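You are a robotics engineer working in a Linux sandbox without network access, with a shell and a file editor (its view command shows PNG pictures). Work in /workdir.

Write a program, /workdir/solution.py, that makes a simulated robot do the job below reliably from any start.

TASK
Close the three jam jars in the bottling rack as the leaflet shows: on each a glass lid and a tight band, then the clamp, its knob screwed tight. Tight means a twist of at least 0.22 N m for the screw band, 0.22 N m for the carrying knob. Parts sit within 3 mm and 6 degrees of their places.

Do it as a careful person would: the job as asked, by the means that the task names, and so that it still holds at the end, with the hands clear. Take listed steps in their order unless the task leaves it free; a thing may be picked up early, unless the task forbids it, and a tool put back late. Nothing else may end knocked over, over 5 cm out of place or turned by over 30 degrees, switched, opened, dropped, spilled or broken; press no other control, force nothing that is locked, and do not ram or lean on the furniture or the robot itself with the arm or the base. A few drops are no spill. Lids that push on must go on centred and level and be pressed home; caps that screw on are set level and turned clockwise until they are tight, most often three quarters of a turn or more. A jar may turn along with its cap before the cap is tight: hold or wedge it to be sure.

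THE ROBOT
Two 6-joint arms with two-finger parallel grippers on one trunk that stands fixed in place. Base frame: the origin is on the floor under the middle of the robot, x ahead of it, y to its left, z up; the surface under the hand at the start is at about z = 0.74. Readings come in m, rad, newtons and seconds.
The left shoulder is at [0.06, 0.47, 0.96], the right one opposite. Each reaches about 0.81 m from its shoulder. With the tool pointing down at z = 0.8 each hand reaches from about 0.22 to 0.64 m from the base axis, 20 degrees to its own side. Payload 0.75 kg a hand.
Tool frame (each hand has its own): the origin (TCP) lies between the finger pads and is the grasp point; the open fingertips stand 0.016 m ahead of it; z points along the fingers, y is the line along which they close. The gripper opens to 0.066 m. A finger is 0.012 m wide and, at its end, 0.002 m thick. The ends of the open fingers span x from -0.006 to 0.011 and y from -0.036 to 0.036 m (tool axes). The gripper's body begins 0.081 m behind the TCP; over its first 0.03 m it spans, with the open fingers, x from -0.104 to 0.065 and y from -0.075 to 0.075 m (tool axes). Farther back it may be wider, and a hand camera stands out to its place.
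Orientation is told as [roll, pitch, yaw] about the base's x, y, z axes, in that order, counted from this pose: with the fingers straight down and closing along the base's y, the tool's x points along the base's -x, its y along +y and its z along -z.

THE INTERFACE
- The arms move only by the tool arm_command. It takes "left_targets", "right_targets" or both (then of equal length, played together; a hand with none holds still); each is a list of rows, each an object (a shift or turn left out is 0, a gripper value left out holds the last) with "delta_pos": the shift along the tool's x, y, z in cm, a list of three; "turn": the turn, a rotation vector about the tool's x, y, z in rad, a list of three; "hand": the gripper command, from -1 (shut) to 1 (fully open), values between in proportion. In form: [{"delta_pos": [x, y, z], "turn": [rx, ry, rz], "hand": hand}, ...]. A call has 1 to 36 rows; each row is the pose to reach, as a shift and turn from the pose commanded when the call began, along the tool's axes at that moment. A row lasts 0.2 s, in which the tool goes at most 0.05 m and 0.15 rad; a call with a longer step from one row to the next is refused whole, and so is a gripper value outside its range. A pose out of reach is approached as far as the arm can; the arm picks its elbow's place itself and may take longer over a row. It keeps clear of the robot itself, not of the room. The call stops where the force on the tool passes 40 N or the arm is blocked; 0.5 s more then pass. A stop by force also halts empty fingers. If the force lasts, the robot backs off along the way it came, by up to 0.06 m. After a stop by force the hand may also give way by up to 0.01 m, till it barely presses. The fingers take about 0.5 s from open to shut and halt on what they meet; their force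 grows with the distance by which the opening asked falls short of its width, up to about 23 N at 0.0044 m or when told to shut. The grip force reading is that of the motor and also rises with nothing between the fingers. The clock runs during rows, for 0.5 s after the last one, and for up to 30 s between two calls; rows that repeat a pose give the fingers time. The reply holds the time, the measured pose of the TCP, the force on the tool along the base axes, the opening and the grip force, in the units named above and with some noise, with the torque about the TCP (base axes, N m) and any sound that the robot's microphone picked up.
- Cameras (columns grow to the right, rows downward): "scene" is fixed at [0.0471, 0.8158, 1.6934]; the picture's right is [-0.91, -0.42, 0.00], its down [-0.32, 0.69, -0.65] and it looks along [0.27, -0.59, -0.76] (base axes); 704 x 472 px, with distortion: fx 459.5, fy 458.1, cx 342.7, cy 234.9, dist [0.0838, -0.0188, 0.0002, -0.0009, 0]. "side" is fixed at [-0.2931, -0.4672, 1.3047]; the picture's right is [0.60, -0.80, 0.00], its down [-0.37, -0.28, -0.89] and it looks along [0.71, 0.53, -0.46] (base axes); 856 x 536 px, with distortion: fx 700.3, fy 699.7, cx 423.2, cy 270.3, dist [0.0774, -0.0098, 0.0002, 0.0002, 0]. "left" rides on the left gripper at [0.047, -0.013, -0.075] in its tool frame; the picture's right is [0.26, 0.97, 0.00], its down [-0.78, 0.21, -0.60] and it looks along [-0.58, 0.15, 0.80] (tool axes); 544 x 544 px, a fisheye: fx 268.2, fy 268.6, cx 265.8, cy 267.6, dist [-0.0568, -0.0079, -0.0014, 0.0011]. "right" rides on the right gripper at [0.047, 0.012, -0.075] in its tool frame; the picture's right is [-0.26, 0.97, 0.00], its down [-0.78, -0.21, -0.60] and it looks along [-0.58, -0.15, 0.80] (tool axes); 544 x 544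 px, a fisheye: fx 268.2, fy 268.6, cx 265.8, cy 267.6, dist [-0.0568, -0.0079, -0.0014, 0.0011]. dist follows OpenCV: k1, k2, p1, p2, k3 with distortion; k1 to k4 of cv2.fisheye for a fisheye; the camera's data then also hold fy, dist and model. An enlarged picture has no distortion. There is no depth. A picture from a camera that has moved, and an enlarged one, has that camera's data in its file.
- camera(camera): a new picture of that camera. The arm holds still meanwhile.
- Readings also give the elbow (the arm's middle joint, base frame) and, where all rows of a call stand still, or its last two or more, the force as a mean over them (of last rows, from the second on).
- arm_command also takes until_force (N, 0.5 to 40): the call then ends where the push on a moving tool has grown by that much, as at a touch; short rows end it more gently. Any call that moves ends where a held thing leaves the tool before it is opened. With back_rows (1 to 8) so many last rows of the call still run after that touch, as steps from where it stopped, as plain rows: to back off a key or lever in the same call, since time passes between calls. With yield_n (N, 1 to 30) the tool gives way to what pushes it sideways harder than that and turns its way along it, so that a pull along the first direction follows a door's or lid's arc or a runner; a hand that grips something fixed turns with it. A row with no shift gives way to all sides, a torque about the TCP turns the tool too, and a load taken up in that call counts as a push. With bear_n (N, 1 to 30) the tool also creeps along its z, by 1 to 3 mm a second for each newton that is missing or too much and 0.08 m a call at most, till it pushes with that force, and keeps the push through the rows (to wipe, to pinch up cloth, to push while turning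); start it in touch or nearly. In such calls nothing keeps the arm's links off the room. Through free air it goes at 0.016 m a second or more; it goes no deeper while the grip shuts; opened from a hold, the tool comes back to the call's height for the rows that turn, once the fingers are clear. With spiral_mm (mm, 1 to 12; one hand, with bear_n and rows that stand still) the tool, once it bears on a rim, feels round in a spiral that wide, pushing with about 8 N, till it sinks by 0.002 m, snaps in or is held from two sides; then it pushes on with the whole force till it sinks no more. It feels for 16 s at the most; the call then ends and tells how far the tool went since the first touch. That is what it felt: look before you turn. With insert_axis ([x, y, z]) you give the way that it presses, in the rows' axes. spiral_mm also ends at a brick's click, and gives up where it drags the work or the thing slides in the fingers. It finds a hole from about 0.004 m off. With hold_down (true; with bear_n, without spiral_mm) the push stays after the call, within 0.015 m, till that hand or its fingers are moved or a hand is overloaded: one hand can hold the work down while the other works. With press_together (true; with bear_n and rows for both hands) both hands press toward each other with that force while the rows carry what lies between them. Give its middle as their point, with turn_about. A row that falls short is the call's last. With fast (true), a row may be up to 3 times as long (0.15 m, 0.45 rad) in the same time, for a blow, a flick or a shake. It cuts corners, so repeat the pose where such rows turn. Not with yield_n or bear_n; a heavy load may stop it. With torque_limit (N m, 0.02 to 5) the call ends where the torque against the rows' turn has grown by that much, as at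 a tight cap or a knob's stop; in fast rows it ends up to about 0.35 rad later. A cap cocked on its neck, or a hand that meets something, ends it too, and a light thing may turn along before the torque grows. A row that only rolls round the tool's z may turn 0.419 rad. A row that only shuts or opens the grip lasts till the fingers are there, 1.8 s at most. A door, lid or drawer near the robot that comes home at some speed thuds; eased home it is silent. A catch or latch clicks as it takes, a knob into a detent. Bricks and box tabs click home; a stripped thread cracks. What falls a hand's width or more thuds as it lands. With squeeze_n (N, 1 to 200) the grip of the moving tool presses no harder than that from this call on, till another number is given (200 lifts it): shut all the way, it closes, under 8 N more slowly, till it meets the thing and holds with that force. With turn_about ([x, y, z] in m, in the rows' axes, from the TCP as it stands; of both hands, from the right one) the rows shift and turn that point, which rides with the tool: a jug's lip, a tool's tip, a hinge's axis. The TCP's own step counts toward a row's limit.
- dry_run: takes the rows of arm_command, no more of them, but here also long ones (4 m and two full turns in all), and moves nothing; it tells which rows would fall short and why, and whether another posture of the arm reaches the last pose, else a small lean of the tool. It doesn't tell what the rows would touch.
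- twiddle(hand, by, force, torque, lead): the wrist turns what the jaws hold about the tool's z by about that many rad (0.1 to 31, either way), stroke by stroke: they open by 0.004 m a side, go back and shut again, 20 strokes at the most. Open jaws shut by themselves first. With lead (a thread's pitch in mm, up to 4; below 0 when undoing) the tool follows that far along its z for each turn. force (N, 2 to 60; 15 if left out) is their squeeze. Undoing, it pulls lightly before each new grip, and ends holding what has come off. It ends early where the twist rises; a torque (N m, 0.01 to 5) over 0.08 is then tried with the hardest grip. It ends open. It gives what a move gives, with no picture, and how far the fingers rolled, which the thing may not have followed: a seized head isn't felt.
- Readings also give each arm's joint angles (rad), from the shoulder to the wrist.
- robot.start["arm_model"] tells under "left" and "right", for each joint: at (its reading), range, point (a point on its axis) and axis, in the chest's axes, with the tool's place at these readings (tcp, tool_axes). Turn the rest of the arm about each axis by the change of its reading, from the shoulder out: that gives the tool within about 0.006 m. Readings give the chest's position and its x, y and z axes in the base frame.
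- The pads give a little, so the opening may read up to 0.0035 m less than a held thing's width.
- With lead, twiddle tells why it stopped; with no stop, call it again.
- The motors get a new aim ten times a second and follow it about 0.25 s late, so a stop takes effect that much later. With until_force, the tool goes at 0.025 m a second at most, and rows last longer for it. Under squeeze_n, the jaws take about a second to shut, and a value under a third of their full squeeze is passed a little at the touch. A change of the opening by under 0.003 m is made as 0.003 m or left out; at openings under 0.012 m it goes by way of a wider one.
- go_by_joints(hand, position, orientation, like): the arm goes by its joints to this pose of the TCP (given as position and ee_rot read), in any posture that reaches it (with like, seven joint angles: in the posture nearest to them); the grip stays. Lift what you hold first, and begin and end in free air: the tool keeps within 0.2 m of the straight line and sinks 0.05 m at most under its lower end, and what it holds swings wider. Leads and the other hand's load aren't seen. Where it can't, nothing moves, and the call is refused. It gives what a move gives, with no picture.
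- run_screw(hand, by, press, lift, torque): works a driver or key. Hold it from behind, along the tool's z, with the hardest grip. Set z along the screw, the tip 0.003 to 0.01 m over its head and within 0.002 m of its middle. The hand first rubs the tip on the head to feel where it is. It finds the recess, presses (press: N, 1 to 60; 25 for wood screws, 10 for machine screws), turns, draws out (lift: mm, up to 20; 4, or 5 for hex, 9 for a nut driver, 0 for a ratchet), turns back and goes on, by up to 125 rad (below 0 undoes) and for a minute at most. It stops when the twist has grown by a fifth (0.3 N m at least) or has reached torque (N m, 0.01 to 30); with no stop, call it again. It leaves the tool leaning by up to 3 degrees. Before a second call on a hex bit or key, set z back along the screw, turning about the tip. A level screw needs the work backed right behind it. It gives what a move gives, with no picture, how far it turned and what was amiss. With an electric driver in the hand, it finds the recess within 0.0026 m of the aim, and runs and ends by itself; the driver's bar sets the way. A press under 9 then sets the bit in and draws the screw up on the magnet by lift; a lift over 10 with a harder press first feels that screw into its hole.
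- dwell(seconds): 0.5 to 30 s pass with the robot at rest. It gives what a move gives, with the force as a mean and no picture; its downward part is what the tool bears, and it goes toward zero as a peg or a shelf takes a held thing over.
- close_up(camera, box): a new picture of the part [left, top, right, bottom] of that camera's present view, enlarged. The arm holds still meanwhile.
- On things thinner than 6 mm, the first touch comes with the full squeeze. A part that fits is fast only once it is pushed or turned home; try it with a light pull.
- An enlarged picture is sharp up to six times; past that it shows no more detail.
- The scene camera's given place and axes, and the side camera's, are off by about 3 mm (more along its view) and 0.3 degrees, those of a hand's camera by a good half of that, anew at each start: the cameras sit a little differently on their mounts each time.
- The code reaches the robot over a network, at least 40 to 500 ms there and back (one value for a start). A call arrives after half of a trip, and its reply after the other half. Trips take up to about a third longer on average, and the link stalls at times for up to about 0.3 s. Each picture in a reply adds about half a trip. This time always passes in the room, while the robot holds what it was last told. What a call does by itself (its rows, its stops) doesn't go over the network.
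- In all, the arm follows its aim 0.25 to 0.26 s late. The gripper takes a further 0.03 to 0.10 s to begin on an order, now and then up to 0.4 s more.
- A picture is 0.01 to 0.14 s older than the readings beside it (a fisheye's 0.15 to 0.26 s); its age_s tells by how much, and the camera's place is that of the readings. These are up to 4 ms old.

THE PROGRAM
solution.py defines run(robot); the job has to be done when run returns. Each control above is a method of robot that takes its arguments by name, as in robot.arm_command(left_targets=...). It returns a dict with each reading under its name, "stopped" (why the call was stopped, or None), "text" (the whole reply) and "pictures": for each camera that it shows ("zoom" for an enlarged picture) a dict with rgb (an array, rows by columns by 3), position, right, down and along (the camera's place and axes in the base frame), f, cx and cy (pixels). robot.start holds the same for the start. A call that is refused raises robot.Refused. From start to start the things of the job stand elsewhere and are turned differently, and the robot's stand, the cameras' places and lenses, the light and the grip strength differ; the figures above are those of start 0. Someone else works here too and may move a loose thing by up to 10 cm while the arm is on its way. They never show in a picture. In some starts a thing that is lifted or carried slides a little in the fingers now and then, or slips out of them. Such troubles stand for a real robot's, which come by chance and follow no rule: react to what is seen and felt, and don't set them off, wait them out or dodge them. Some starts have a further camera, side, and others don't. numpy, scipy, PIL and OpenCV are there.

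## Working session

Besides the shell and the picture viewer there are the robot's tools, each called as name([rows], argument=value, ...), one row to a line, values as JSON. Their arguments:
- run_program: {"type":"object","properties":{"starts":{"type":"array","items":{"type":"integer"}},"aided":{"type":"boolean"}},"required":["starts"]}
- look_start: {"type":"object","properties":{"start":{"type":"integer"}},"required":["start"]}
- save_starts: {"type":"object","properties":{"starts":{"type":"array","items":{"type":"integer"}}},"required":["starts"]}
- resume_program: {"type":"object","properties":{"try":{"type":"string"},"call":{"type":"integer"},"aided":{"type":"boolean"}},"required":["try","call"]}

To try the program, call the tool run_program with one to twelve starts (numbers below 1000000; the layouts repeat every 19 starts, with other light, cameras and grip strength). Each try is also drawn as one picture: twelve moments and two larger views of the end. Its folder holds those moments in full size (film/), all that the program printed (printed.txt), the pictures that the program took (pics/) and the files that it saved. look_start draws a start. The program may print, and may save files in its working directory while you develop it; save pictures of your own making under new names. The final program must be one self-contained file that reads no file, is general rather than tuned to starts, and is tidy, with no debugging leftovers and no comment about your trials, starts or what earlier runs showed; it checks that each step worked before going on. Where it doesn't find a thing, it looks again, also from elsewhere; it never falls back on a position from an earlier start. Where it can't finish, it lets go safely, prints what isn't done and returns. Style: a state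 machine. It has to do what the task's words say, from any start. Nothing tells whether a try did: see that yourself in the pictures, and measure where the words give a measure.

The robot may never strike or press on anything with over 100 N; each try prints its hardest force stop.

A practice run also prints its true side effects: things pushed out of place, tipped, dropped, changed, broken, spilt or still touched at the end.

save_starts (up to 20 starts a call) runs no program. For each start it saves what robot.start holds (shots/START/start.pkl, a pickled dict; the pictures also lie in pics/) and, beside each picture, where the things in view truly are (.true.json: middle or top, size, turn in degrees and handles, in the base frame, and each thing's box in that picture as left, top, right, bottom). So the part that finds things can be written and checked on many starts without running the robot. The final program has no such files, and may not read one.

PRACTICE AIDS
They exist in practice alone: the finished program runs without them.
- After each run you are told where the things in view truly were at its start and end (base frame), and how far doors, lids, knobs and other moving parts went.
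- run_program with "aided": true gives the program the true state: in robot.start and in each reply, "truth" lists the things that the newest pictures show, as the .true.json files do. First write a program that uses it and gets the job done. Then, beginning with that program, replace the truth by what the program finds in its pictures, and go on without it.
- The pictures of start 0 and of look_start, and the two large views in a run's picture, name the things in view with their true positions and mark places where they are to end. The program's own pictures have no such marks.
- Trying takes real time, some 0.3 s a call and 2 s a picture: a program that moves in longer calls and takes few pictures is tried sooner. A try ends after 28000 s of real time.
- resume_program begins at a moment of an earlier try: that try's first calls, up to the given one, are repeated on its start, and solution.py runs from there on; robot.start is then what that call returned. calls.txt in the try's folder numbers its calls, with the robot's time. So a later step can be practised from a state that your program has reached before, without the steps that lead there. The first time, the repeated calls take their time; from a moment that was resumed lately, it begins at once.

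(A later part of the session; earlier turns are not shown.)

```bash
cd /workdir && cat src/j_job.py
```

```text
# ---------------------------------------------------------------- what is known about the table

class Seat:
    """Where a part belongs, in the rack's frame: over a centre, at one height when set down and another when tight.

    patience counts down with every new attempt at it.
    """

    def __init__(self, shape, centre, height, tight_height=None):
        self.shape = shape
        self.T = pose(p=np.r_[centre, height] * MM)
        self.tight_height = tight_height and tight_height * MM
        self.patience = 36
        self.vacate()

    def vacate(self):
        self.part, self.turned, self.tight = None, 0, False

    @property
    def done(self):
        return self.part is not None and (self.tight or self.tight_height is None)

    def turn_to(self, height):
        """The turn, in rad, that screws the part down to a height."""
        return 2 * np.pi * (self.T[2, 3] - max(height, self.tight_height)) / self.shape.pitch

    @property
    def turn_left(self):
        return self.turn_to(self.tight_height) - self.turned

    def screw(self, angle):
        self.turned += angle
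        self.part.T = nudged(self.part.T, -angle * np.array([0, 0, self.shape.pitch / (2 * np.pi), 0, 0, 1]))


class Bench:
    """The board, the rack, its seats in the leaflet's order, and the parts that still lie about."""

    def __init__(self, calibration):
        self.marks = calibration.marks
        sockets = sorted(SOCKETS, key=lambda centre: -self.rack.T[0, :2] @ centre)
        self.seats = [Seat(shape, centre, *heights)
                      for shape, *heights in ((JAR, 10), (LID, 78.3), (BAND, 80, 74.8)) for centre in sockets]
        self.seats += [Seat(CLAMP, (0, 0), 95.5), Seat(KNOB, (0, 0), 119, 111.5)]
        self.loose, self.failed_tools = [], []

    @property
    def board(self):
        return self.marks[BOARD]

    @property
    def rack(self):
        return self.marks[RACK]

    def seated(self, seat):
        return seat.part.moved(self.rack.T)

    def mounted(self):
        """The parts that are in place for good, in the rack's frame."""
        return [seat.part for seat in self.seats if seat.done]

    def unmounted(self):
        return [self.seated(seat) for seat in self.seats if seat.part and not seat.done] + self.loose

    def things(self):
        return [self.rack] + [part.moved(self.rack.T) for part in self.mounted()] + self.unmounted()

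    def beside(self, point):
        """The rack, and all parts but those right at, over or under a point."""
        return [thing for thing in self.things()
                if thing.shape is RACK or np.linalg.norm((thing.middle - point)[:2]) > 12 * MM]

    def terrain(self, point, without=None):
        return Terrain(self.board, [thing for thing in self.beside(point) if thing is not without], self.failed_tools)

    def find_all(self, views):
        for shape in (JAR, BAND, CLAMP, KNOB, LID):
            wanted = sum(seat.shape is shape for seat in self.seats)
            self.loose += find_parts(shape, wanted, views, self.board, self.things())

    def find_for(self, seat, views):
        return find_anyhow(seat.shape, views, self.board, self.rack, self.things(), sorted({10 * MM, 32 * MM, seat.T[2, 3]}))

    def measure(self, view, thing, shift, turn, spin, R=None):
        """The thing where the view shows it, or None; it may be off by about so many millimetres and degrees."""
        own = thing.T[:3, :3]
        basis = np.vstack([freedom(np.multiply(shift, MM), np.multiply(turn, DEG) * np.array([1, 1, R is not None]),
                                   own if R is None else R),
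                           freedom(0, [0, 0, spin * DEG * bool(thing.shape.period)], own)])
        fit = search([view], [thing], basis, thing.middle, self.beside(thing.middle))
        note('  measure n%d q%.2f x%.1f' % (fit.count, fit.quality, fit.x @ fit.x), fit.x @ basis, fit.found)  # dev
        record('measure', shape=thing.shape.name, T=fit.found.T, T0=thing.T)  # dev
        return fit.found if fit.found.merit > thing.shape.enough else None

    def route(self, hands, seat):
        """The loose part that is easiest to bring to a seat, and the first transfer on its way."""
        parts = [thing for thing in self.loose if thing.shape is seat.shape]
        best, T = (np.inf, None, parts[0]), self.rack.T @ seat.T
        for leeway, changes, part in itertools.product(range(2), range(3), parts):
            if best[0] > changes * (CHANGE_COST + 0.4) + 100 * leeway:
                source = Place(seat.shape, part.T, self.terrain(part.middle), leeway=leeway)
                goal = Place(seat.shape, T, self.terrain(T[:3, 3], part), seat.shape.turns, is_seat=True)
                options = [(*route, part) for route in routes(hands, source, goal, self.board, changes)]
                best = min([best, *options], key=lambda option: option[0])
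        note(' route', best[2], best[0], *([best[1].text, best[1].target.T[:3, 3]] if best[1] else []))  # dev
        return best[2], best[1]


# ---------------------------------------------------------------- the job

class State(enum.Enum):
    LOCATE = enum.auto()
    SURVEY = enum.auto()
    CHOOSE = enum.auto()
    SEARCH = enum.auto()
    APPROACH = enum.auto()
    GRASP = enum.auto()
    CARRY = enum.auto()
    ALIGN = enum.auto()
    LOWER = enum.auto()
    INSPECT = enum.auto()
    ENGAGE = enum.auto()
    TWIST = enum.auto()
    VERIFY = enum.auto()
    RECOVER = enum.auto()
    FINISH = enum.auto()
    END = enum.auto()


class Job:
    """The state machine: each state is the method of that name, which returns the next state.

    seat: the step in hand; aim: the tool pose that is being tried; last_seen: about where a part is that
    the bench has no track of; tries: the setbacks since the last choice.
    """
    MOST_TRIES = 9

    def __init__(self, robot):
        self.robot = robot
        self.calibration = Calibration()
        self.hands = [Hand(robot, side, self.calibration) for side in ('right', 'left')]
        self.hand = self.hands[0]
        self.bench, self.lookouts = None, {}
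        self.seat = self.part = self.transfer = self.aim = self.stroke = self.last_seen = None
        self.located = self.surveyed = False
        self.tries = 0

    def run(self):
        state = State.LOCATE
        while state is not State.END:
            note(state.name, 't=%.0f' % self.robot.clock, '#%d' % self.robot.n)  # dev
            self.robot.checkpoint(self, state)  # dev
            try:
                state = getattr(self, state.name.lower())()
            except (Setback, self.robot.Refused) as trouble:
                print(f'{state.name.lower()}: {trouble}')
                note('!!! SETBACK', trouble)  # dev
                self.tries += 1
                state = State.RECOVER if self.tries < self.MOST_TRIES else State.FINISH
        undone = [seat.shape.name for seat in self.bench.seats if not seat.done] if self.bench else ['everything']
        print('not done: ' + ', '.join(undone) if undone else 'the jars are closed and clamped')

    def use(self, hand):
        for other in self.hands:
            if other is not hand and not other.parked:
                other.park()
        self.hand = hand

    def look(self, *cover):
        """A picture from the hand in use; the rack must be in it wherever it is expected."""
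        for _ in range(2):
            view = self.hand.look(self.bench.mounted(), [*self.bench.unmounted(), *cover])
            if not view.lacks_rack:
                return view
            self.calibration.loosen(1)
        self.located = False
        raise Setback('the rack is not where it was')

    def look_around(self, hand, centre, radius, count):
        """Pictures of a region, each from a new place."""
        self.use(hand)
        interest, views = self.lookouts[hand].interest(centre, radius), []
        for _ in range(count):
            hand.travel(self.lookouts[hand].next_pose(interest), FULL_OPENING)
            views.append(self.look())
        return views

    def views_of(self, point, *cover):
        """Yields a picture from where the hand is and, if more are asked for, pictures of a point from other places."""
        yield self.look(*cover)
        for _ in range(3):
            yield from self.look_around(self.hand, point, 0.05, 1)

    def check_hold(self):
        """Makes sure that the part is still in the fingers; returns whether it can be seen how it sits there."""
        hand, measure = self.hand, self.bench.measure
        hand.check_grip()
        view = self.look()
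        held, R = hand.held.moved(hand.tool), hand.tool[:3, :3]
        seen = measure(view, held, [2, 1, 2], [2, 4, 2], 1, R)
        if not seen or seen.merit < 0.88 * held.merit:
            pivot = apply(held.T, UP * self.transfer.grip.height)
            guesses = [held.turned(rot(R[:, 1] * angle * DEG), pivot) for angle in range(-48, 49, 16)]
            other = clearest(measure(view, guess, [4, 1, 4], [4, 9, 4], 10, R) for guess in guesses)
            if not seen or other and other.merit / seen.merit > 1.03 + 0.5 * np.linalg.norm(gap(seen.T, other.T)[3:]):
                seen = other
        if seen:
            hand.held = seen.moved(inv(hand.tool))
        return bool(seen)

    def release(self):
        """Opens the fingers gently and draws them up."""
        hand = self.hand
        hand.grip(hand.arm.opening + 6 * MM)
        hand.held = None
        hand.grip(hand.arm.opening + 8 * MM)
        hand.move(raised(hand.tool, 20 * MM), 7 * MM)
        hand.move(raised(hand.tool, 25 * MM), 12 * MM)

    def free_hand(self):
        """Lets go, after lowering anything that is still held onto whatever lies beneath it."""
        hand = self.hand
        if hand.held:
            held = hand.held.moved(hand.tool)
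            self.last_seen = held.middle
            if not hand.has_dropped:
                points = np.vstack([held.corners(), apply(hand.tool, hand_points(hand.arm.opening))])
                ground = Terrain(self.bench.board, self.bench.things(), []).heights(points)[:, 0]
                with contextlib.suppress(Setback):
                    hand.move(raised(hand.tool, (ground - points[:, 2]).max()), 8 * MM)
        if hand.held or not hand.parked:
            self.release()

    def locate(self):
        """Finds the board and the rack in the fixed cameras, moving the arms about till they are out of the way."""
        cameras = [name for name in ('scene', 'side') if name in self.robot.start['pictures']]
        mounted, yaw = (self.bench.mounted(), heading(self.bench.rack.T[:, 0])) if self.bench else ([], 0)
        finds = []
        for outward in (45, -20, 12):
            if not any(rack.sure for _, rack in finds):
                for hand in self.hands:
                    hand.park(outward * DEG)
                for name in cameras:
                    finds += find_rack(View(self.robot.camera(camera=name)['pictures'][name]), mounted, yaw)
        if not finds:
            raise Setback('the rack is not in sight')
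        self.calibration.place(*max(finds, key=lambda find: sum(thing.merit for thing in find)))
        note(*self.calibration.marks.values())  # dev
        self.bench, self.located = self.bench or Bench(self.calibration), True
        return State.CARRY if self.hand.held else State.CHOOSE if self.surveyed else State.SURVEY

    def survey(self):
        """Lets each hand take its bearings on the rack, and finds the loose parts."""
        views = []
        for hand in self.hands:
            self.lookouts[hand] = Lookout(hand, self.bench.board)
            side = self.bench.board.middle + [0, np.sign(hand.chain.shoulder[1]) * 0.24, 0]
            views += self.look_around(hand, self.bench.rack.middle, 0.15, 3)[1:]
            views += self.look_around(hand, side, 0.27, 5)
            self.bench.board.T = slide_board(views, self.bench.board, self.bench.rack).T
            note(self.bench.board, self.bench.rack)  # dev
        self.bench.find_all(views)
        self.surveyed = True
        return State.CHOOSE

    def choose(self):
        """Takes up the next step of the leaflet, and picks the part and the grasp for it."""
        self.seat = seat = next((seat for seat in self.bench.seats if not seat.done), None)
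        if seat is None or seat.patience <= 0:
            return State.FINISH
        seat.patience -= 1
        self.tries, self.aim, self.stroke = 0, None, None
        if seat.part:
            return State.ENGAGE
        if self.last_seen is not None or not any(thing.shape is seat.shape for thing in self.bench.loose):
            return State.SEARCH
        self.part, self.transfer = self.bench.route(self.hands, seat)
        if not self.transfer:
            self.lose_track()
            raise Setback(f'no hand can get at the {seat.shape.name}')
        return State.APPROACH

    def lose_track(self):
        self.last_seen = self.part.middle
        self.bench.loose.remove(self.part)

    def keep_track(self, part):
        self.last_seen = None
        self.bench.loose.append(part)

    def search(self):
        """Looks for a missing part, first about where it was last seen, then all over the table."""
        shape, views = self.seat.shape, []
        regions = [] if self.last_seen is None else [(self.last_seen, 0.13, 3)]
        regions += [(self.bench.board.middle + [0, y, 0], 0.27, 5) for y in (0.2, -0.2)]
        self.last_seen = None
        for centre, radius, count in regions:
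            hand = min(self.hands, key=lambda hand: np.linalg.norm(hand.chain.shoulder - centre))
            views += self.look_around(hand, centre, radius, count)
            part = self.bench.find_for(self.seat, views)
            if part.sure:
                break
            self.seat.patience -= 2
        if part.merit < 0.85 * shape.enough:
            raise Setback(f'a {shape.name} is not to be seen')
        self.keep_track(part)
        return State.CHOOSE

    def approach(self):
        """Goes over the part and looks whether it still lies there."""
        hand, grasp, part = self.transfer.hand, self.transfer.grasp, self.part
        self.use(hand)
        self.aim = part.T @ grasp
        hand.travel(raised(self.aim, part.over(self.aim) + 25 * MM), self.transfer.grip.opening)
        seen = self.bench.measure(self.look(), part, 2.5, 4, 4)
        self.lose_track()
        if not seen:
            self.aim = None
            raise Setback(f'the {part.shape.name} is not where it was')
        self.part = seen = seen.levelled(5 * DEG)
        change = gap(self.aim, seen.T @ grasp)
        if np.linalg.norm(change[3:]) > 8 * DEG:
            self.keep_track(seen)
            raise Setback(f'the {part.shape.name} lies otherwise than it seemed')
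        self.aim = seen.T @ grasp if hand.slack(seen.T @ grasp) > -0.03 else shifted(self.aim, change[:3])
        return State.GRASP

    def grasp(self):
        """Lowers the open fingers around the part, shuts them and lifts it."""
        hand, grip, tool, name = self.hand, self.transfer.grip, self.aim, self.part.shape.name
        way_out, clear = unit(UP - tool[:3, 1] * tool[2, 1]), self.part.over(tool) + 4 * MM
        hand.move(shifted(tool, way_out * (clear + 10 * MM)), learn=0.6)
        hand.move(shifted(tool, way_out * clear), learn=0.6)
        hand.settle(shifted(tool, way_out * clear), TIPS, 2, 3)
        hand.move(raised(tool, MM))
        note('  down', apply(hand.tool, TIPS) - apply(tool, TIPS), hand.arm.force * MM)  # dev
        hand.settle(tool, TIPS, 1.3, 1.5)
        if np.linalg.norm(apply(hand.tool, TIPS) - apply(tool, TIPS)) > 4 * MM:
            raise Setback(f'the fingers do not get down to the {name}')
        hand.grip(0)
        note('  shut', hand.arm.opening / MM, apply(hand.tool, TIPS) - apply(tool, TIPS), self.part)  # dev
        if not -11 * MM < hand.arm.opening - grip.width < 2 * MM:
            raise Setback(f'the fingers have missed the {name}')
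        hand.held, hand.held_width = self.part.moved(inv(hand.tool)), hand.arm.opening
        hand.held.T[1, 3] -= apply(hand.held.T, UP * grip.height)[1]
        hand.move(raised(hand.tool, 30 * MM), 10 * MM)
        self.aim = None
        self.check_hold()
        return State.CARRY

    def tool_at(self, height):
        """The tool's pose when the part that it holds is so high over where it is to go."""
        return raised(self.bench.rack.T @ self.transfer.landing, height) @ inv(self.hand.held.T)

    def offset(self, height=0):
        """How far the foot of the held part is from being so high over where it is to go."""
        return ((self.hand.tool - self.tool_at(height)) @ self.hand.held.T)[:3, 3]

    def carry(self):
        """Carries the part over its place or, if it cannot be put there as it is held, over free ground."""
        hand, transfer = self.hand, self.transfer
        cost, T = transfer.target.best_turn(hand, transfer.grip.opening)
        if cost == np.inf or self.tries > 2:
            terrain = Terrain(self.bench.board, self.bench.things(), self.bench.failed_tools)
            stations = sum(way_stations(hand.held.shape, self.bench.board, terrain), [])
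            transfer.target = min(stations, key=lambda station: station.best_turn(hand, transfer.grip.opening)[0])
            cost, T = transfer.target.best_turn(hand, transfer.grip.opening)
        note('  place cost', cost, T[:3, 3])  # dev
        transfer.landing = inv(self.bench.rack.T) @ T
        self.aim = self.tool_at(0)
        hand.travel(hand.aloft(self.aim))
        seen = self.check_hold()
        if np.linalg.norm(gap(self.aim, self.tool_at(0))[3:]) > 8 * DEG or transfer.target.is_seat and not seen:
            raise Setback(f'the {hand.held.shape.name} has turned in the fingers')
        return State.ALIGN

    def align(self):
        """Lines the part up by sight, just over its place."""
        hand, target = self.hand, self.transfer.target
        hand.move(self.tool_at(target.entry + 24 * MM), 20 * MM)
        hand.move(self.tool_at(target.entry + 14 * MM), learn=0.6)
        self.check_hold()
        hand.move(self.tool_at(target.entry + 5 * MM), learn=0.6)
        for _ in range(3 * target.is_seat):
            hand.settle(self.tool_at(target.entry + 5 * MM), hand.held.T[:3, 3], 0.7, 3)
            self.check_hold()
            note('  hover', self.offset())  # dev
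            if np.linalg.norm(self.offset()[:2]) < MM:
                break
        return State.LOWER

    def lower(self):
        """Sets the part down, trying first whether a deep seat takes it in, and lets go."""
        hand, target, shape = self.hand, self.transfer.target, self.hand.held.shape
        for height in [target.entry - 9 * MM] * (target.entry > 0.02) + [shape.slides * target.is_seat]:
            hand.move(self.tool_at(height), 4 * MM)
            note('  down', self.offset(height), hand.arm.force * MM)  # dev
            if self.offset(height)[2] > 1.2 * MM:
                hand.move(self.tool_at(height - min(self.offset(height)[2], 4 * MM)), 2 * MM)
            self.calibration.loosen(0.1 * target.is_seat)
            self.check_hold()
            note('  down', self.offset(height), hand.arm.force * MM)  # dev
            if self.offset(height)[2] > 4 * MM and target.is_seat:
                raise Setback(f'the {shape.name} does not go down on its seat')
        part = hand.held.moved(hand.tool).levelled(30 * DEG)
        self.release()
        self.aim, self.last_seen = None, part.middle
        if target.is_seat:
            return State.INSPECT
        if not target.falls_to:
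            part.T[2, 3] = target.T[2, 3]
            self.keep_track(part)
        return State.CHOOSE

    def inspect(self):
        """Sees whether the part that has just left the fingers sits on its seat."""
        seat, shape, measure = self.seat, self.seat.shape, self.bench.measure
        expected = Thing(shape, self.bench.rack.T @ self.transfer.landing)
        for view in self.views_of(expected.middle, expected):
            expected.T = self.bench.rack.T @ self.transfer.landing
            seen = measure(view, expected, 2, 3, 5) or clearest(
                measure(view, expected.moved(pose(p=UP * height)), 6, 12, 15) for height in (4 * MM, shape.entry))
            if seen:
                break
        else:
            raise Setback(f'the {shape.name} is not on its seat')
        off = gap(expected.T, seen.T)
        note('  seated', off[:3], tilt(seen.T) / DEG, off[5] / DEG)  # dev
        if np.linalg.norm(off[:3]) > 4 * MM or tilt(seen.T) > 7 * DEG or (shape is CLAMP and abs(off[5]) > 3.5 * DEG):
            self.keep_track(seen)
            raise Setback(f'the {shape.name} sits badly')
        seat.part, self.last_seen = Thing(shape, self.transfer.landing), None
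        return State.CHOOSE

    def sight(self, most_views=1):
        """Sees where the part that is being screwed down is now; returns its height in the rack, or None."""
        seat, bench = self.seat, self.bench
        self.calibration.loosen(0.2)
        for view in itertools.islice(self.views_of(bench.seated(seat).middle), most_views):
            seen = bench.measure(view, bench.seated(seat), [1.2, 1.2, 2], 2, 14)
            if seen:
                T = inv(bench.rack.T) @ seen.T
                seat.part.T = nudged(seat.part.T, gap(seat.part.T, T) * [0.6, 0.6, 0.6, 0, 0, 0.6])
                return T[2, 3]
        return None

    def wrench(self, spin, height=0):
        """The tool's pose around the part that is being screwed down."""
        return raised(self.stroke.tool(self.bench.seated(self.seat), spin), height)

    def engage(self):
        """Puts the open fingers around a band or the knob."""
        part = self.bench.seated(self.seat)
        self.stroke = stroke = Stroke(self.hands, part, self.bench.terrain(part.middle))
        if not stroke.worth:
            raise Setback(f'no hand can turn the {part.shape.name}')
        hand = stroke.hand
        note(' stroke', hand.side, stroke.lean / DEG, *((np.array([stroke.start, stroke.end]) - heading(hand.chain.shoulder - part.middle)) / DEG))  # dev
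        self.use(hand)
        self.aim = self.wrench(stroke.end)
        hand.travel(self.wrench(stroke.end, 30 * MM), stroke.opening)
        self.sight()
        hand.move(self.wrench(stroke.end, 17 * MM), learn=0.6)
        hand.settle(self.wrench(stroke.end, 17 * MM), TIPS, 1.5, 3)
        hand.move(self.wrench(stroke.end))
        return State.TWIST

    def sweep(self, end, **options):
        """Swings the hand round the part to a heading; clockwise, it takes the part along and sinks with the thread."""
        hand, start = self.hand, self.stroke.spin
        pitch = self.seat.shape.pitch * (end < start)
        spins = np.linspace(start, end, int(abs(end - start) / (7 * DEG)) + 2)[1:]
        tools = [self.wrench(spin, (spin - start) / (2 * np.pi) * pitch) for spin in spins]
        if not hand.arm.follow([hand.chain.joints(hand.reading_for(tool)) for tool in tools], **options):
            end += wrap(heading(hand.tool[:, 0]) - end)
            self.stroke.stops += 1
        self.stroke.spin = end
        if pitch:
            self.seat.screw(start - end)
        if hand.arm.hindered or self.stroke.stops > 12:
            raise Setback(f'the {hand.side} arm is held up')

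    def twist(self):
        """One stroke: swings back, grips, and turns clockwise till the stroke ends or the part resists."""
        hand, seat, stroke = self.hand, self.seat, self.stroke
        while stroke.spin < stroke.start:
            self.sweep(stroke.start, learn=0.3)
        if stroke.count % 3 == 0:
            self.sight()
        stroke.count += 1
        hand.settle(self.wrench(stroke.spin), TIPS, 1.6, 2.5)
        hand.grip(0)
        resistance, wary = 0, stroke.twist > 0.15
        while resistance < 3 and stroke.spin > stroke.end + DEG:
            if abs(hand.arm.opening + 1.5 * MM - stroke.grip.width) > 3.5 * MM:
                raise Setback(f'the fingers do not sit on the {seat.shape.name}')
            step = 5 * DEG if wary else max(seat.turn_left - 70 * DEG, 14 * DEG)
            self.sweep(max(stroke.spin - step, stroke.end))
            stroke.feel(hand.arm.moment[2])
            resistance = resistance + sum(stroke.twist > TIGHT_TWIST * np.array([1, 1.5, 2.3])) if stroke.twist > 0.08 else 0
            wary |= stroke.twist > 0.15
            note('  turn %d: %.0f w%.1f Mz %.2f %.2f lag %.1f' % (stroke.count, seat.turned / DEG, hand.arm.opening / MM, hand.arm.moment[2], stroke.twist, wrap(heading(hand.tool[:, 0]) - stroke.spin) / DEG), hand.arm.force * MM, apply(hand.tool, TIPS) - apply(self.wrench(stroke.spin), TIPS), self.bench.seated(seat))  # dev
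        hand.grip(stroke.opening)
        stroke.resisted = stroke.resisted + resistance // 3 if resistance >= 3 else 0
        return State.VERIFY if stroke.resisted >= 2 or seat.turn_left < -3 * np.pi else State.TWIST

    def verify(self):
        """Sees how far the part has run down its thread; it is tight if it is all the way down and has resisted."""
        seat, resisted = self.seat, self.stroke.resisted > 0
        self.hand.move(raised(self.hand.tool, 25 * MM), 7 * MM)
        height = self.sight(4) or resisted and seat.part.T[2, 3]
        note('  height', height and (height - seat.tight_height) / MM)  # dev
        if not height:
            self.last_seen = self.bench.seated(seat).middle
            seat.vacate()
            raise Setback(f'the {seat.shape.name} is no longer on its seat')
        if height > seat.T[2, 3] - 1.5 * MM and (resisted or seat.turn_left < 0):
            self.keep_track(self.bench.seated(seat))
            seat.vacate()
            raise Setback(f'the {seat.shape.name} has not caught its thread')
        seat.turned = min(seat.turned, seat.turn_to(height - 2 * MM))
        seat.tight = resisted and height < seat.tight_height + 2.5 * MM
        return State.CHOOSE

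    def recover(self):
        """After a setback: goes on with what the hand holds, or frees it and goes on from what is known."""
        hand = self.hand
        if self.aim is not None:
            self.bench.failed_tools.append(self.aim)
        self.aim = None
        self.calibration.loosen(0.4)
        if not hand.held or hand.has_dropped or self.tries > 5:
            self.free_hand()
        if not self.located:
            return State.LOCATE
        if hand.held:
            return State.CARRY
        if self.stroke and self.stroke.count and self.seat.part:
            return State.VERIFY
        return State.CHOOSE if self.surveyed else State.SURVEY

    def finish(self):
        """Lets go and takes the hands clear, whether or not the job is done."""
        for step in (self.free_hand, *(hand.park for hand in self.hands)):
            try:
                step()
            except (Setback, self.robot.Refused) as trouble:
                print(f'finish: {trouble}')
        return State.END


def run(robot):
    Job(robot).run()
```

```bash
cd /workdir && cat src/i_planning.py src/g_hand.py
```

```text
# ---------------------------------------------------------------- choosing poses for the hands

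CHANGE_COST, SEAT_WEIGHT = 1.2, 2.5


class Terrain:
    """Height maps, grown sideways by several margins, of the things and the robot's platform."""
    CORNER, SIZE = np.array([0.0, -0.65]), (1300, 950)
    MARGINS, COSTS = (2, 5, 9, 15), (np.inf, 1.0, 0.4, 0.15)

    def __init__(self, board, things, failed_tools):
        self.board, self.failed_tools = board, failed_tools
        heights = np.full(self.SIZE, TABLE_Z, np.float32)
        pieces = [apply(T, solid.corners) for thing in (board, *things) for T, solid in thing.pieces()]
        for corners in sorted(pieces + [PLATFORM], key=lambda corners: corners[:, 2].max()):
            cv2.fillConvexPoly(heights, cv2.convexHull(self.cells(corners)), corners[:, 2].max())
        self.top = float(heights.max())
        self.maps = np.stack([cv2.dilate(heights, cv2.getStructuringElement(cv2.MORPH_ELLIPSE, (2 * margin + 1,) * 2))
                              for margin in self.MARGINS], axis=-1)

    def cells(self, points):
        return np.clip((points[..., :2] - self.CORNER) / MM, 0, np.subtract(self.SIZE[::-1], 1)).astype(np.int32)

    def heights(self, points):
        cells = self.cells(points)
        return self.maps[cells[..., 1], cells[..., 0]]

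    def costs(self, hand, tools, opening, leeway=0):
        """How awkward each pose is for a hand: infinite where it is out of reach or would touch something."""
        slack = hand.slack(tools) + 0.12 * leeway
        costs = np.where(slack > 0, 0.6 * np.exp(-np.abs(slack) / 0.12), np.inf)
        for failed in self.failed_tools:
            costs += 1.5 * np.exp(-(((tools - failed) / [0.4, 0.4, 0.4, 0.03]) ** 2).sum(axis=(1, 2)))
        points = hand_points(opening)
        headroom = (1.5 - 3 * leeway) * MM + (0.07 - 0.05 * leeway) * (FINGER_TIP - points[:, 2])
        for index in np.flatnonzero(slack > 0):
            placed = apply(tools[index], points)
            tight = counter_room(self.board, placed) / MM + 2 + 3 * leeway < self.MARGINS
            placed[:, 2] -= headroom
            placed = placed[placed[:, 2] < self.top]
            tight |= (self.heights(placed) > placed[:, 2:]).any(axis=0)
            costs[index] += max(itertools.compress(self.COSTS, tight), default=0)
        return costs


def holding_costs(hand, terrain, shape, tools, opening, leeway=0):
    """How awkward it is to take or leave a shape with the tool at each pose, coming from above."""
    askew = 0.8 * np.arccos(-tools[:, 2, 2].clip(-1, 1)) ** 2 + 6 * tools[:, 2, 1] ** 2 + 0.4 * tools[:, 2, 0].clip(0) ** 2
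    within_reach = hand.slack(raised(tools, shape.entry + 10 * MM)) > -0.05 - 0.25 * leeway
    return np.where(within_reach, askew + terrain.costs(hand, tools, opening, leeway), np.inf)


class Place:
    """A pose for a shape, with the cost of every grasp on it there for each hand."""

    def __init__(self, shape, T, terrain, turns=(0,), falls_to=None, is_seat=False, leeway=0):
        self.shape, self.T, self.terrain, self.turns = shape, T, terrain, turns
        self.falls_to, self.is_seat, self.leeway = falls_to, is_seat, leeway
        self.entry = shape.entry if is_seat else 3 * MM
        self.tables = {}

    def costs(self, hand, grip, lean):
        """By spin, the least over the turns about its own axis with which the shape may lie here."""
        if (hand, grip, lean) not in self.tables:
            costs, tools = np.full(len(SPINS), np.inf), self.T @ grip.tools(lean, SPINS)
            downward = grip.allowed & (tools[:, 2, 2] < -0.25) & (np.abs(tools[:, 2, 1]) < 0.45)
            if downward.any():
                costs[downward] = holding_costs(hand, self.terrain, self.shape, tools[downward], grip.opening, self.leeway)
            costs = np.resize(costs.reshape(len(self.turns), -1).min(axis=0), len(SPINS))
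            self.tables[hand, grip, lean] = costs * (SEAT_WEIGHT if self.is_seat else 1)
        return self.tables[hand, grip, lean]

    def best_turn(self, hand, opening):
        """The cost and pose of the easiest way to lay down here what the hand holds."""
        poses = self.T @ spun(SPINS[list(self.turns)])
        costs = holding_costs(hand, self.terrain, self.shape, poses @ inv(hand.held.T), opening, leeway=1)
        return costs.min(), poses[np.argmin(costs)]


class Transfer:
    """The easiest way for one of the hands to take a shape from one place to another.

    landing is where the shape is to be set down, in the rack's frame, once it is in the fingers.
    """

    def __init__(self, hands, source, target):
        self.cost, self.target, self.landing = np.inf, target, None
        for hand, grip in itertools.product(hands, source.shape.grips):
            for lean in grip.leans:
                costs = source.costs(hand, grip, lean) + grip.cost
                if costs.min() < self.cost:
                    costs = costs + target.costs(hand, grip, lean)
                    if costs.min() < self.cost:
                        self.cost, self.hand, self.grip = costs.min(), hand, grip
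                        self.grasp = grip.tools(lean, [SPINS[np.argmin(costs)]])[0]
                        self.text = '%s h%.0f lean%.0f' % (hand.side, grip.height / MM, lean / DEG)  # dev


def free_spots(board, terrain, count):
    """Points of flat and empty ground on the board or before it, well spread and midway between the arms first."""
    spots = []
    for offset in itertools.product(np.arange(-0.255, 0.1, 0.025), np.arange(-0.25, 0.26, 0.025)):
        spot = board.T[:3, 3] + [*offset, 0]
        heights = [terrain.heights(spot + polygon(radius, 0, 16))[:, -1] for radius in (0, 0.025, 0.045, 0.065)]
        if np.ptp(heights[:2]) < MM and np.max(heights) < TABLE_Z + BOARD.height + MM:
            spots.append(np.r_[spot[:2], heights[0][0]])
    chosen = []
    for spot in sorted(spots, key=lambda spot: abs(spot[1]) + abs(spot[0] - 0.31)):
        if all(np.linalg.norm(spot - other) > 0.09 for other in chosen):
            chosen.append(spot)
    return chosen[:count]


def way_stations(shape, board, terrain):
    """Places where a shape can be left to be grasped anew: those where it ends upright, and those on its side."""
    upright, lying = [], []
    for spot in free_spots(board, terrain, 4):
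        level = Place(shape, pose(p=spot), terrain, range(len(SPINS)))
        upright.append(level)
        for R in spun(SPINS[::6])[:, :3, :3]:
            if shape.rests_on_side:
                lying.append(Place(shape, grounded(shape, R @ ON_SIDE, spot, spot[2]), terrain, shape.turns))
            if not shape.topples:
                T = grounded(shape, R @ rot_y(22 * DEG), spot, spot[2])
                upright.append(Place(shape, T, terrain, level.turns, falls_to=level))
    return upright, lying


def routes(hands, source, goal, board, changes):
    """Yields the cost and the first transfer of routes to the goal with so many changes of grasp."""
    if changes == 0:
        direct = Transfer(hands, source, goal)
        yield direct.cost, direct
        return
    upright, lying = way_stations(source.shape, board, source.terrain)
    onward = {station: Transfer(hands, station.falls_to or station, goal).cost + 0.8 * bool(station.falls_to)
              for station in upright}
    for station in upright if changes == 1 else lying:
        first = Transfer(hands, source, station)
        if first.cost < np.inf:
            rest = onward[station] if changes == 1 else min(Transfer(hands, station, then).cost + onward[then]
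                                                            for then in upright)
            yield first.cost + changes * CHANGE_COST + rest, first


class Stroke:
    """The best lean and range of headings, from start down to end, for turning an upright thing clockwise.

    spin: the hand's present heading; count: the strokes made; resisted: how often in a row they met a tight thread;
    twist: what the part last put up against the hand.
    """
    STEP, LONGEST = 3 * DEG, 45

    def __init__(self, hands, thing, terrain):
        self.worth, self.lean, self.grip = 0, 0, thing.shape.grips[0]
        self.opening = self.grip.width + 8 * MM
        self.count = self.resisted = self.stops = self.twist = 0
        for hand, lean in itertools.product(hands, np.arange(0, 53, 4) * DEG):
            spins = heading(hand.chain.shoulder - thing.middle) + np.arange(-50, 51) * self.STEP
            costs = terrain.costs(hand, pose(p=thing.T[:3, 3]) @ self.grip.tools(lean, spins), self.opening)
            for first in np.flatnonzero(costs < np.inf):
                worst = np.maximum.accumulate(costs[first:first + self.LONGEST])
                steps = np.arange(len(worst))
                worth = steps / (steps + 25) * np.exp(-0.8 * worst - 0.8 * lean ** 2) * (steps > 3)
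                if worth.max() > self.worth:
                    self.worth, self.hand, self.lean = worth.max(), hand, lean
                    self.end, self.start = spins[first], spins[first + np.argmax(worth)]
                    self.spin = self.end
        self.moments = [0.1 + 0.25 * self.lean ** 2]

    def tool(self, thing, spin):
        return pose(p=thing.T[:3, 3]) @ self.grip.tools(self.lean, [spin])[0]

    def feel(self, moment):
        """Takes as the twist what a moment has over the joints' friction, which shows while the thread runs free."""
        self.twist = moment - np.median(self.moments)
        if self.twist < 0.15:
            self.moments.append(moment)


class Lookout:
    """Poses from which a hand can look at the table, and how clearly each shows every patch of it."""

    def __init__(self, hand, board):
        self.hand = hand
        patches = TABLE_GRID[::12, ::12].reshape(-1, 3) + UP * 0.03
        self.patches = patches[(beyond(board, patches) < [0.04, 0.11]).all(axis=1)]
        poses = []
        for offset in itertools.product(np.linspace(-0.2, 0.07, 4), np.linspace(-0.3, 0.3, 7), (0.22, 0.29)):
            point = board.T[:3, 3] + offset
            outward = rot_z(heading(point - hand.chain.shoulder))
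            poses += [pose(outward @ rot_y(-lean * DEG) @ rot_z(roll * DEG) @ TOOL_DOWN, point)
                      for lean in (-15, 5, 25) for roll in range(-120, 121, 40)]
        self.poses = np.array(poses)[hand.slack(np.array(poses)) > 0.2]
        self.joints = hand.chain.joints(self.poses)
        self.shown = np.array([self.shows(T) for T in self.poses])

    def shows(self, T):
        view = self.hand.first_view
        view.T, view.riders = T @ self.hand.nominal_mount, view.riders or self.hand.riders()
        return view.sees(self.patches, margin=8 * MM) * view.shows(view.project(self.patches), 35) * clarity(view.T, self.patches)

    def interest(self, centre, radius):
        return np.exp(-(np.linalg.norm((self.patches - centre)[:, :2], axis=1) / radius) ** 4)

    def next_pose(self, interest):
        """The pose, not used before, that shows most of what is of interest; that interest is then lessened."""
        way = np.linalg.norm(self.joints - self.hand.arm.q, axis=1)
        best = np.argmax(self.shown @ interest * (1 - 0.04 * way) * np.minimum(way / 0.7, 1))
        interest *= 1 - 0.8 * self.shown[best]
        self.shown[best] *= 0.5
        return self.poses[best]


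# ---------------------------------------------------------------- a hand, in true coordinates

class Setback(Exception):
    """A step did not work out."""


class Hand:
    """An arm with its gripper and camera. held is the thing in the fingers, with its pose in the tool frame."""
    STRIDES = np.array([0.06, 0.06, 0.08, 0.1, 0.1, 0.12])

    def __init__(self, robot, side, calibration):
        self.robot, self.side, self.calibration = robot, side, calibration
        self.arm = Arm(robot, side)
        self.chain = self.arm.chain
        self.first_view = View(robot.start['pictures'][side])
        self.nominal_mount = inv(self.arm.reading) @ self.first_view.T
        self.held, self.held_width, self.parked = None, 0, False

    @property
    def load(self):
        return 2.0 if self.held and self.held.shape is JAR else 0.0

    @property
    def tool(self):
        return self.calibration.tool(self.arm, self.arm.reading, self.load)

    @property
    def eye(self):
        return self.tool @ self.calibration.mount(self.side, self.nominal_mount)

    @property
    def has_dropped(self):
        return self.held and self.arm.opening < self.held_width - 10 * MM

    def check_grip(self):
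        if self.has_dropped:
            raise Setback(f'the {self.held.shape.name} has slipped out of the fingers')

    def reading_for(self, T):
        """The reading for a pose, or for one close to it that is within reach and clear of the counter."""
        if self.calibration.marks:
            room = counter_room(self.calibration.marks[BOARD], apply(T, hand_points(self.arm.opening)))
            T = shifted(T, [0, np.clip(-room, 0, 0.03), 0])
        return self.chain.within_reach(self.calibration.reading(self.arm, T, self.load))

    def slack(self, tools):
        return self.chain.slack(self.calibration.rough_joints(self.arm, tools))

    def riders(self):
        back = inv(self.eye) @ self.tool
        return [(back @ T, solid) for T, solid in hand_solids(self.arm.opening)]

    def look(self, mounted, others):
        view = View(self.robot.camera(camera=self.side)['pictures'][self.side])
        self.arm.reading = view.T @ inv(self.nominal_mount)
        self.arm.q = self.chain.joints(self.arm.reading)
        view.riders = self.riders()
        before = self.tool  # dev
        cover = others + [self.held.moved(self.tool)] if self.held else others
        view.lacks_rack = self.calibration.register(self, view, mounted, cover)
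        note(' look #%d' % self.robot.n, gap(before, self.tool), view.debug)  # dev
        self.robot.note('view', T=view.T, tool=self.tool, side=self.side, w=self.arm.opening, tag=self.robot.n, held=self.held and (self.held.shape.name, self.held.T), rack=self.calibration.marks[RACK].T, board=self.calibration.marks[BOARD].T, mounted=[(t.shape.name, t.T) for t in mounted], others=[(t.shape.name, t.T) for t in cover])  # dev
        return view

    def joint_line(self, start, goal, step):
        return [self.chain.joints(self.chain.within_reach(T)) for T in line(start, goal, step, 0.12)]

    def persist(self, plan, **options):
        """Follows the path that plan gives, anew after a stop that only the joints' friction has caused."""
        patience = 15
        while patience > 0:
            before = self.arm.q
            if self.arm.follow(plan(), **options):
                return
            self.check_grip()
            patience -= 1 if np.abs(self.arm.q - before).max() > 0.012 else 5
            if self.arm.hindered or self.arm.force[2] > 25:
                break
        raise Setback(f'the {self.side} arm is held up')

    def move(self, T, step=5 * MM, learn=0):
        """Goes straight to a pose."""
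        self.persist(lambda: self.joint_line(self.arm.reading, self.reading_for(T), step), learn=learn)

    def settle(self, T, point, sideways, vertical):
        """Brings a point of the tool to where it is at the pose, within so many millimetres."""
        self.arm.trim(self.reading_for(T), point, np.r_[sideways, sideways, vertical, [25 * sideways] * 3] * MM)
        note('  settle', apply(self.tool, point) - apply(T, point), '#%d' % self.robot.n)  # dev

    def grip(self, opening):
        """Shuts or opens the fingers; when they let go under strain, the motors take a new aim of their own."""
        strain = np.abs(self.arm.q - self.chain.joints(self.arm.command))[3:].max()
        self.arm.send([self.arm.command], opening)
        self.arm.in_doubt |= opening > 0 and strain > 0.02

    def aloft(self, T):
        """The pose raised till fingers, camera and load are above everything on the table."""
        corners = [solid.corners for solid in CAMERA_AND_WRIST] + [box([0], [-0.04, 0.04], [FINGER_TIP])]
        corners += [self.held.corners()] if self.held else []
        return raised(T, max(SAFE_HEIGHT - apply(T, np.vstack(corners))[:, 2].min(), 0))

    def way_to(self, T):
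        """Joint angles that lead up, across, and down to a pose."""
        start, end = (self.chain.drawn_in(self.reading_for(self.aloft(at))) for at in (self.tool, T))
        a, b = self.chain.joints(start), self.chain.joints(end)
        path = self.joint_line(self.arm.reading, start, 25 * MM)
        for q in np.linspace(a, b, int(np.max(np.abs(b - a) / self.STRIDES)) + 2)[1:]:
            tool = self.calibration.tool(self.arm, self.chain.pose(q), self.load)
            path.append(self.chain.joints(self.reading_for(self.aloft(tool))))
        path += self.joint_line(end, self.reading_for(T), 20 * MM)
        return path + path[-1:]

    def travel(self, T, opening=None):
        self.parked = False
        self.persist(lambda: self.way_to(T), opening=opening)

    def park(self, outward=12 * DEG):
        """Rests the hand in front of its shoulder, swung outward by so much."""
        waist = rot_z(outward * np.sign(self.chain.shoulder[1]))
        self.travel(pose(waist @ TOOL_DOWN, self.chain.shoulder + waist @ [0.22, 0, 0.07]))
        self.parked = True
```

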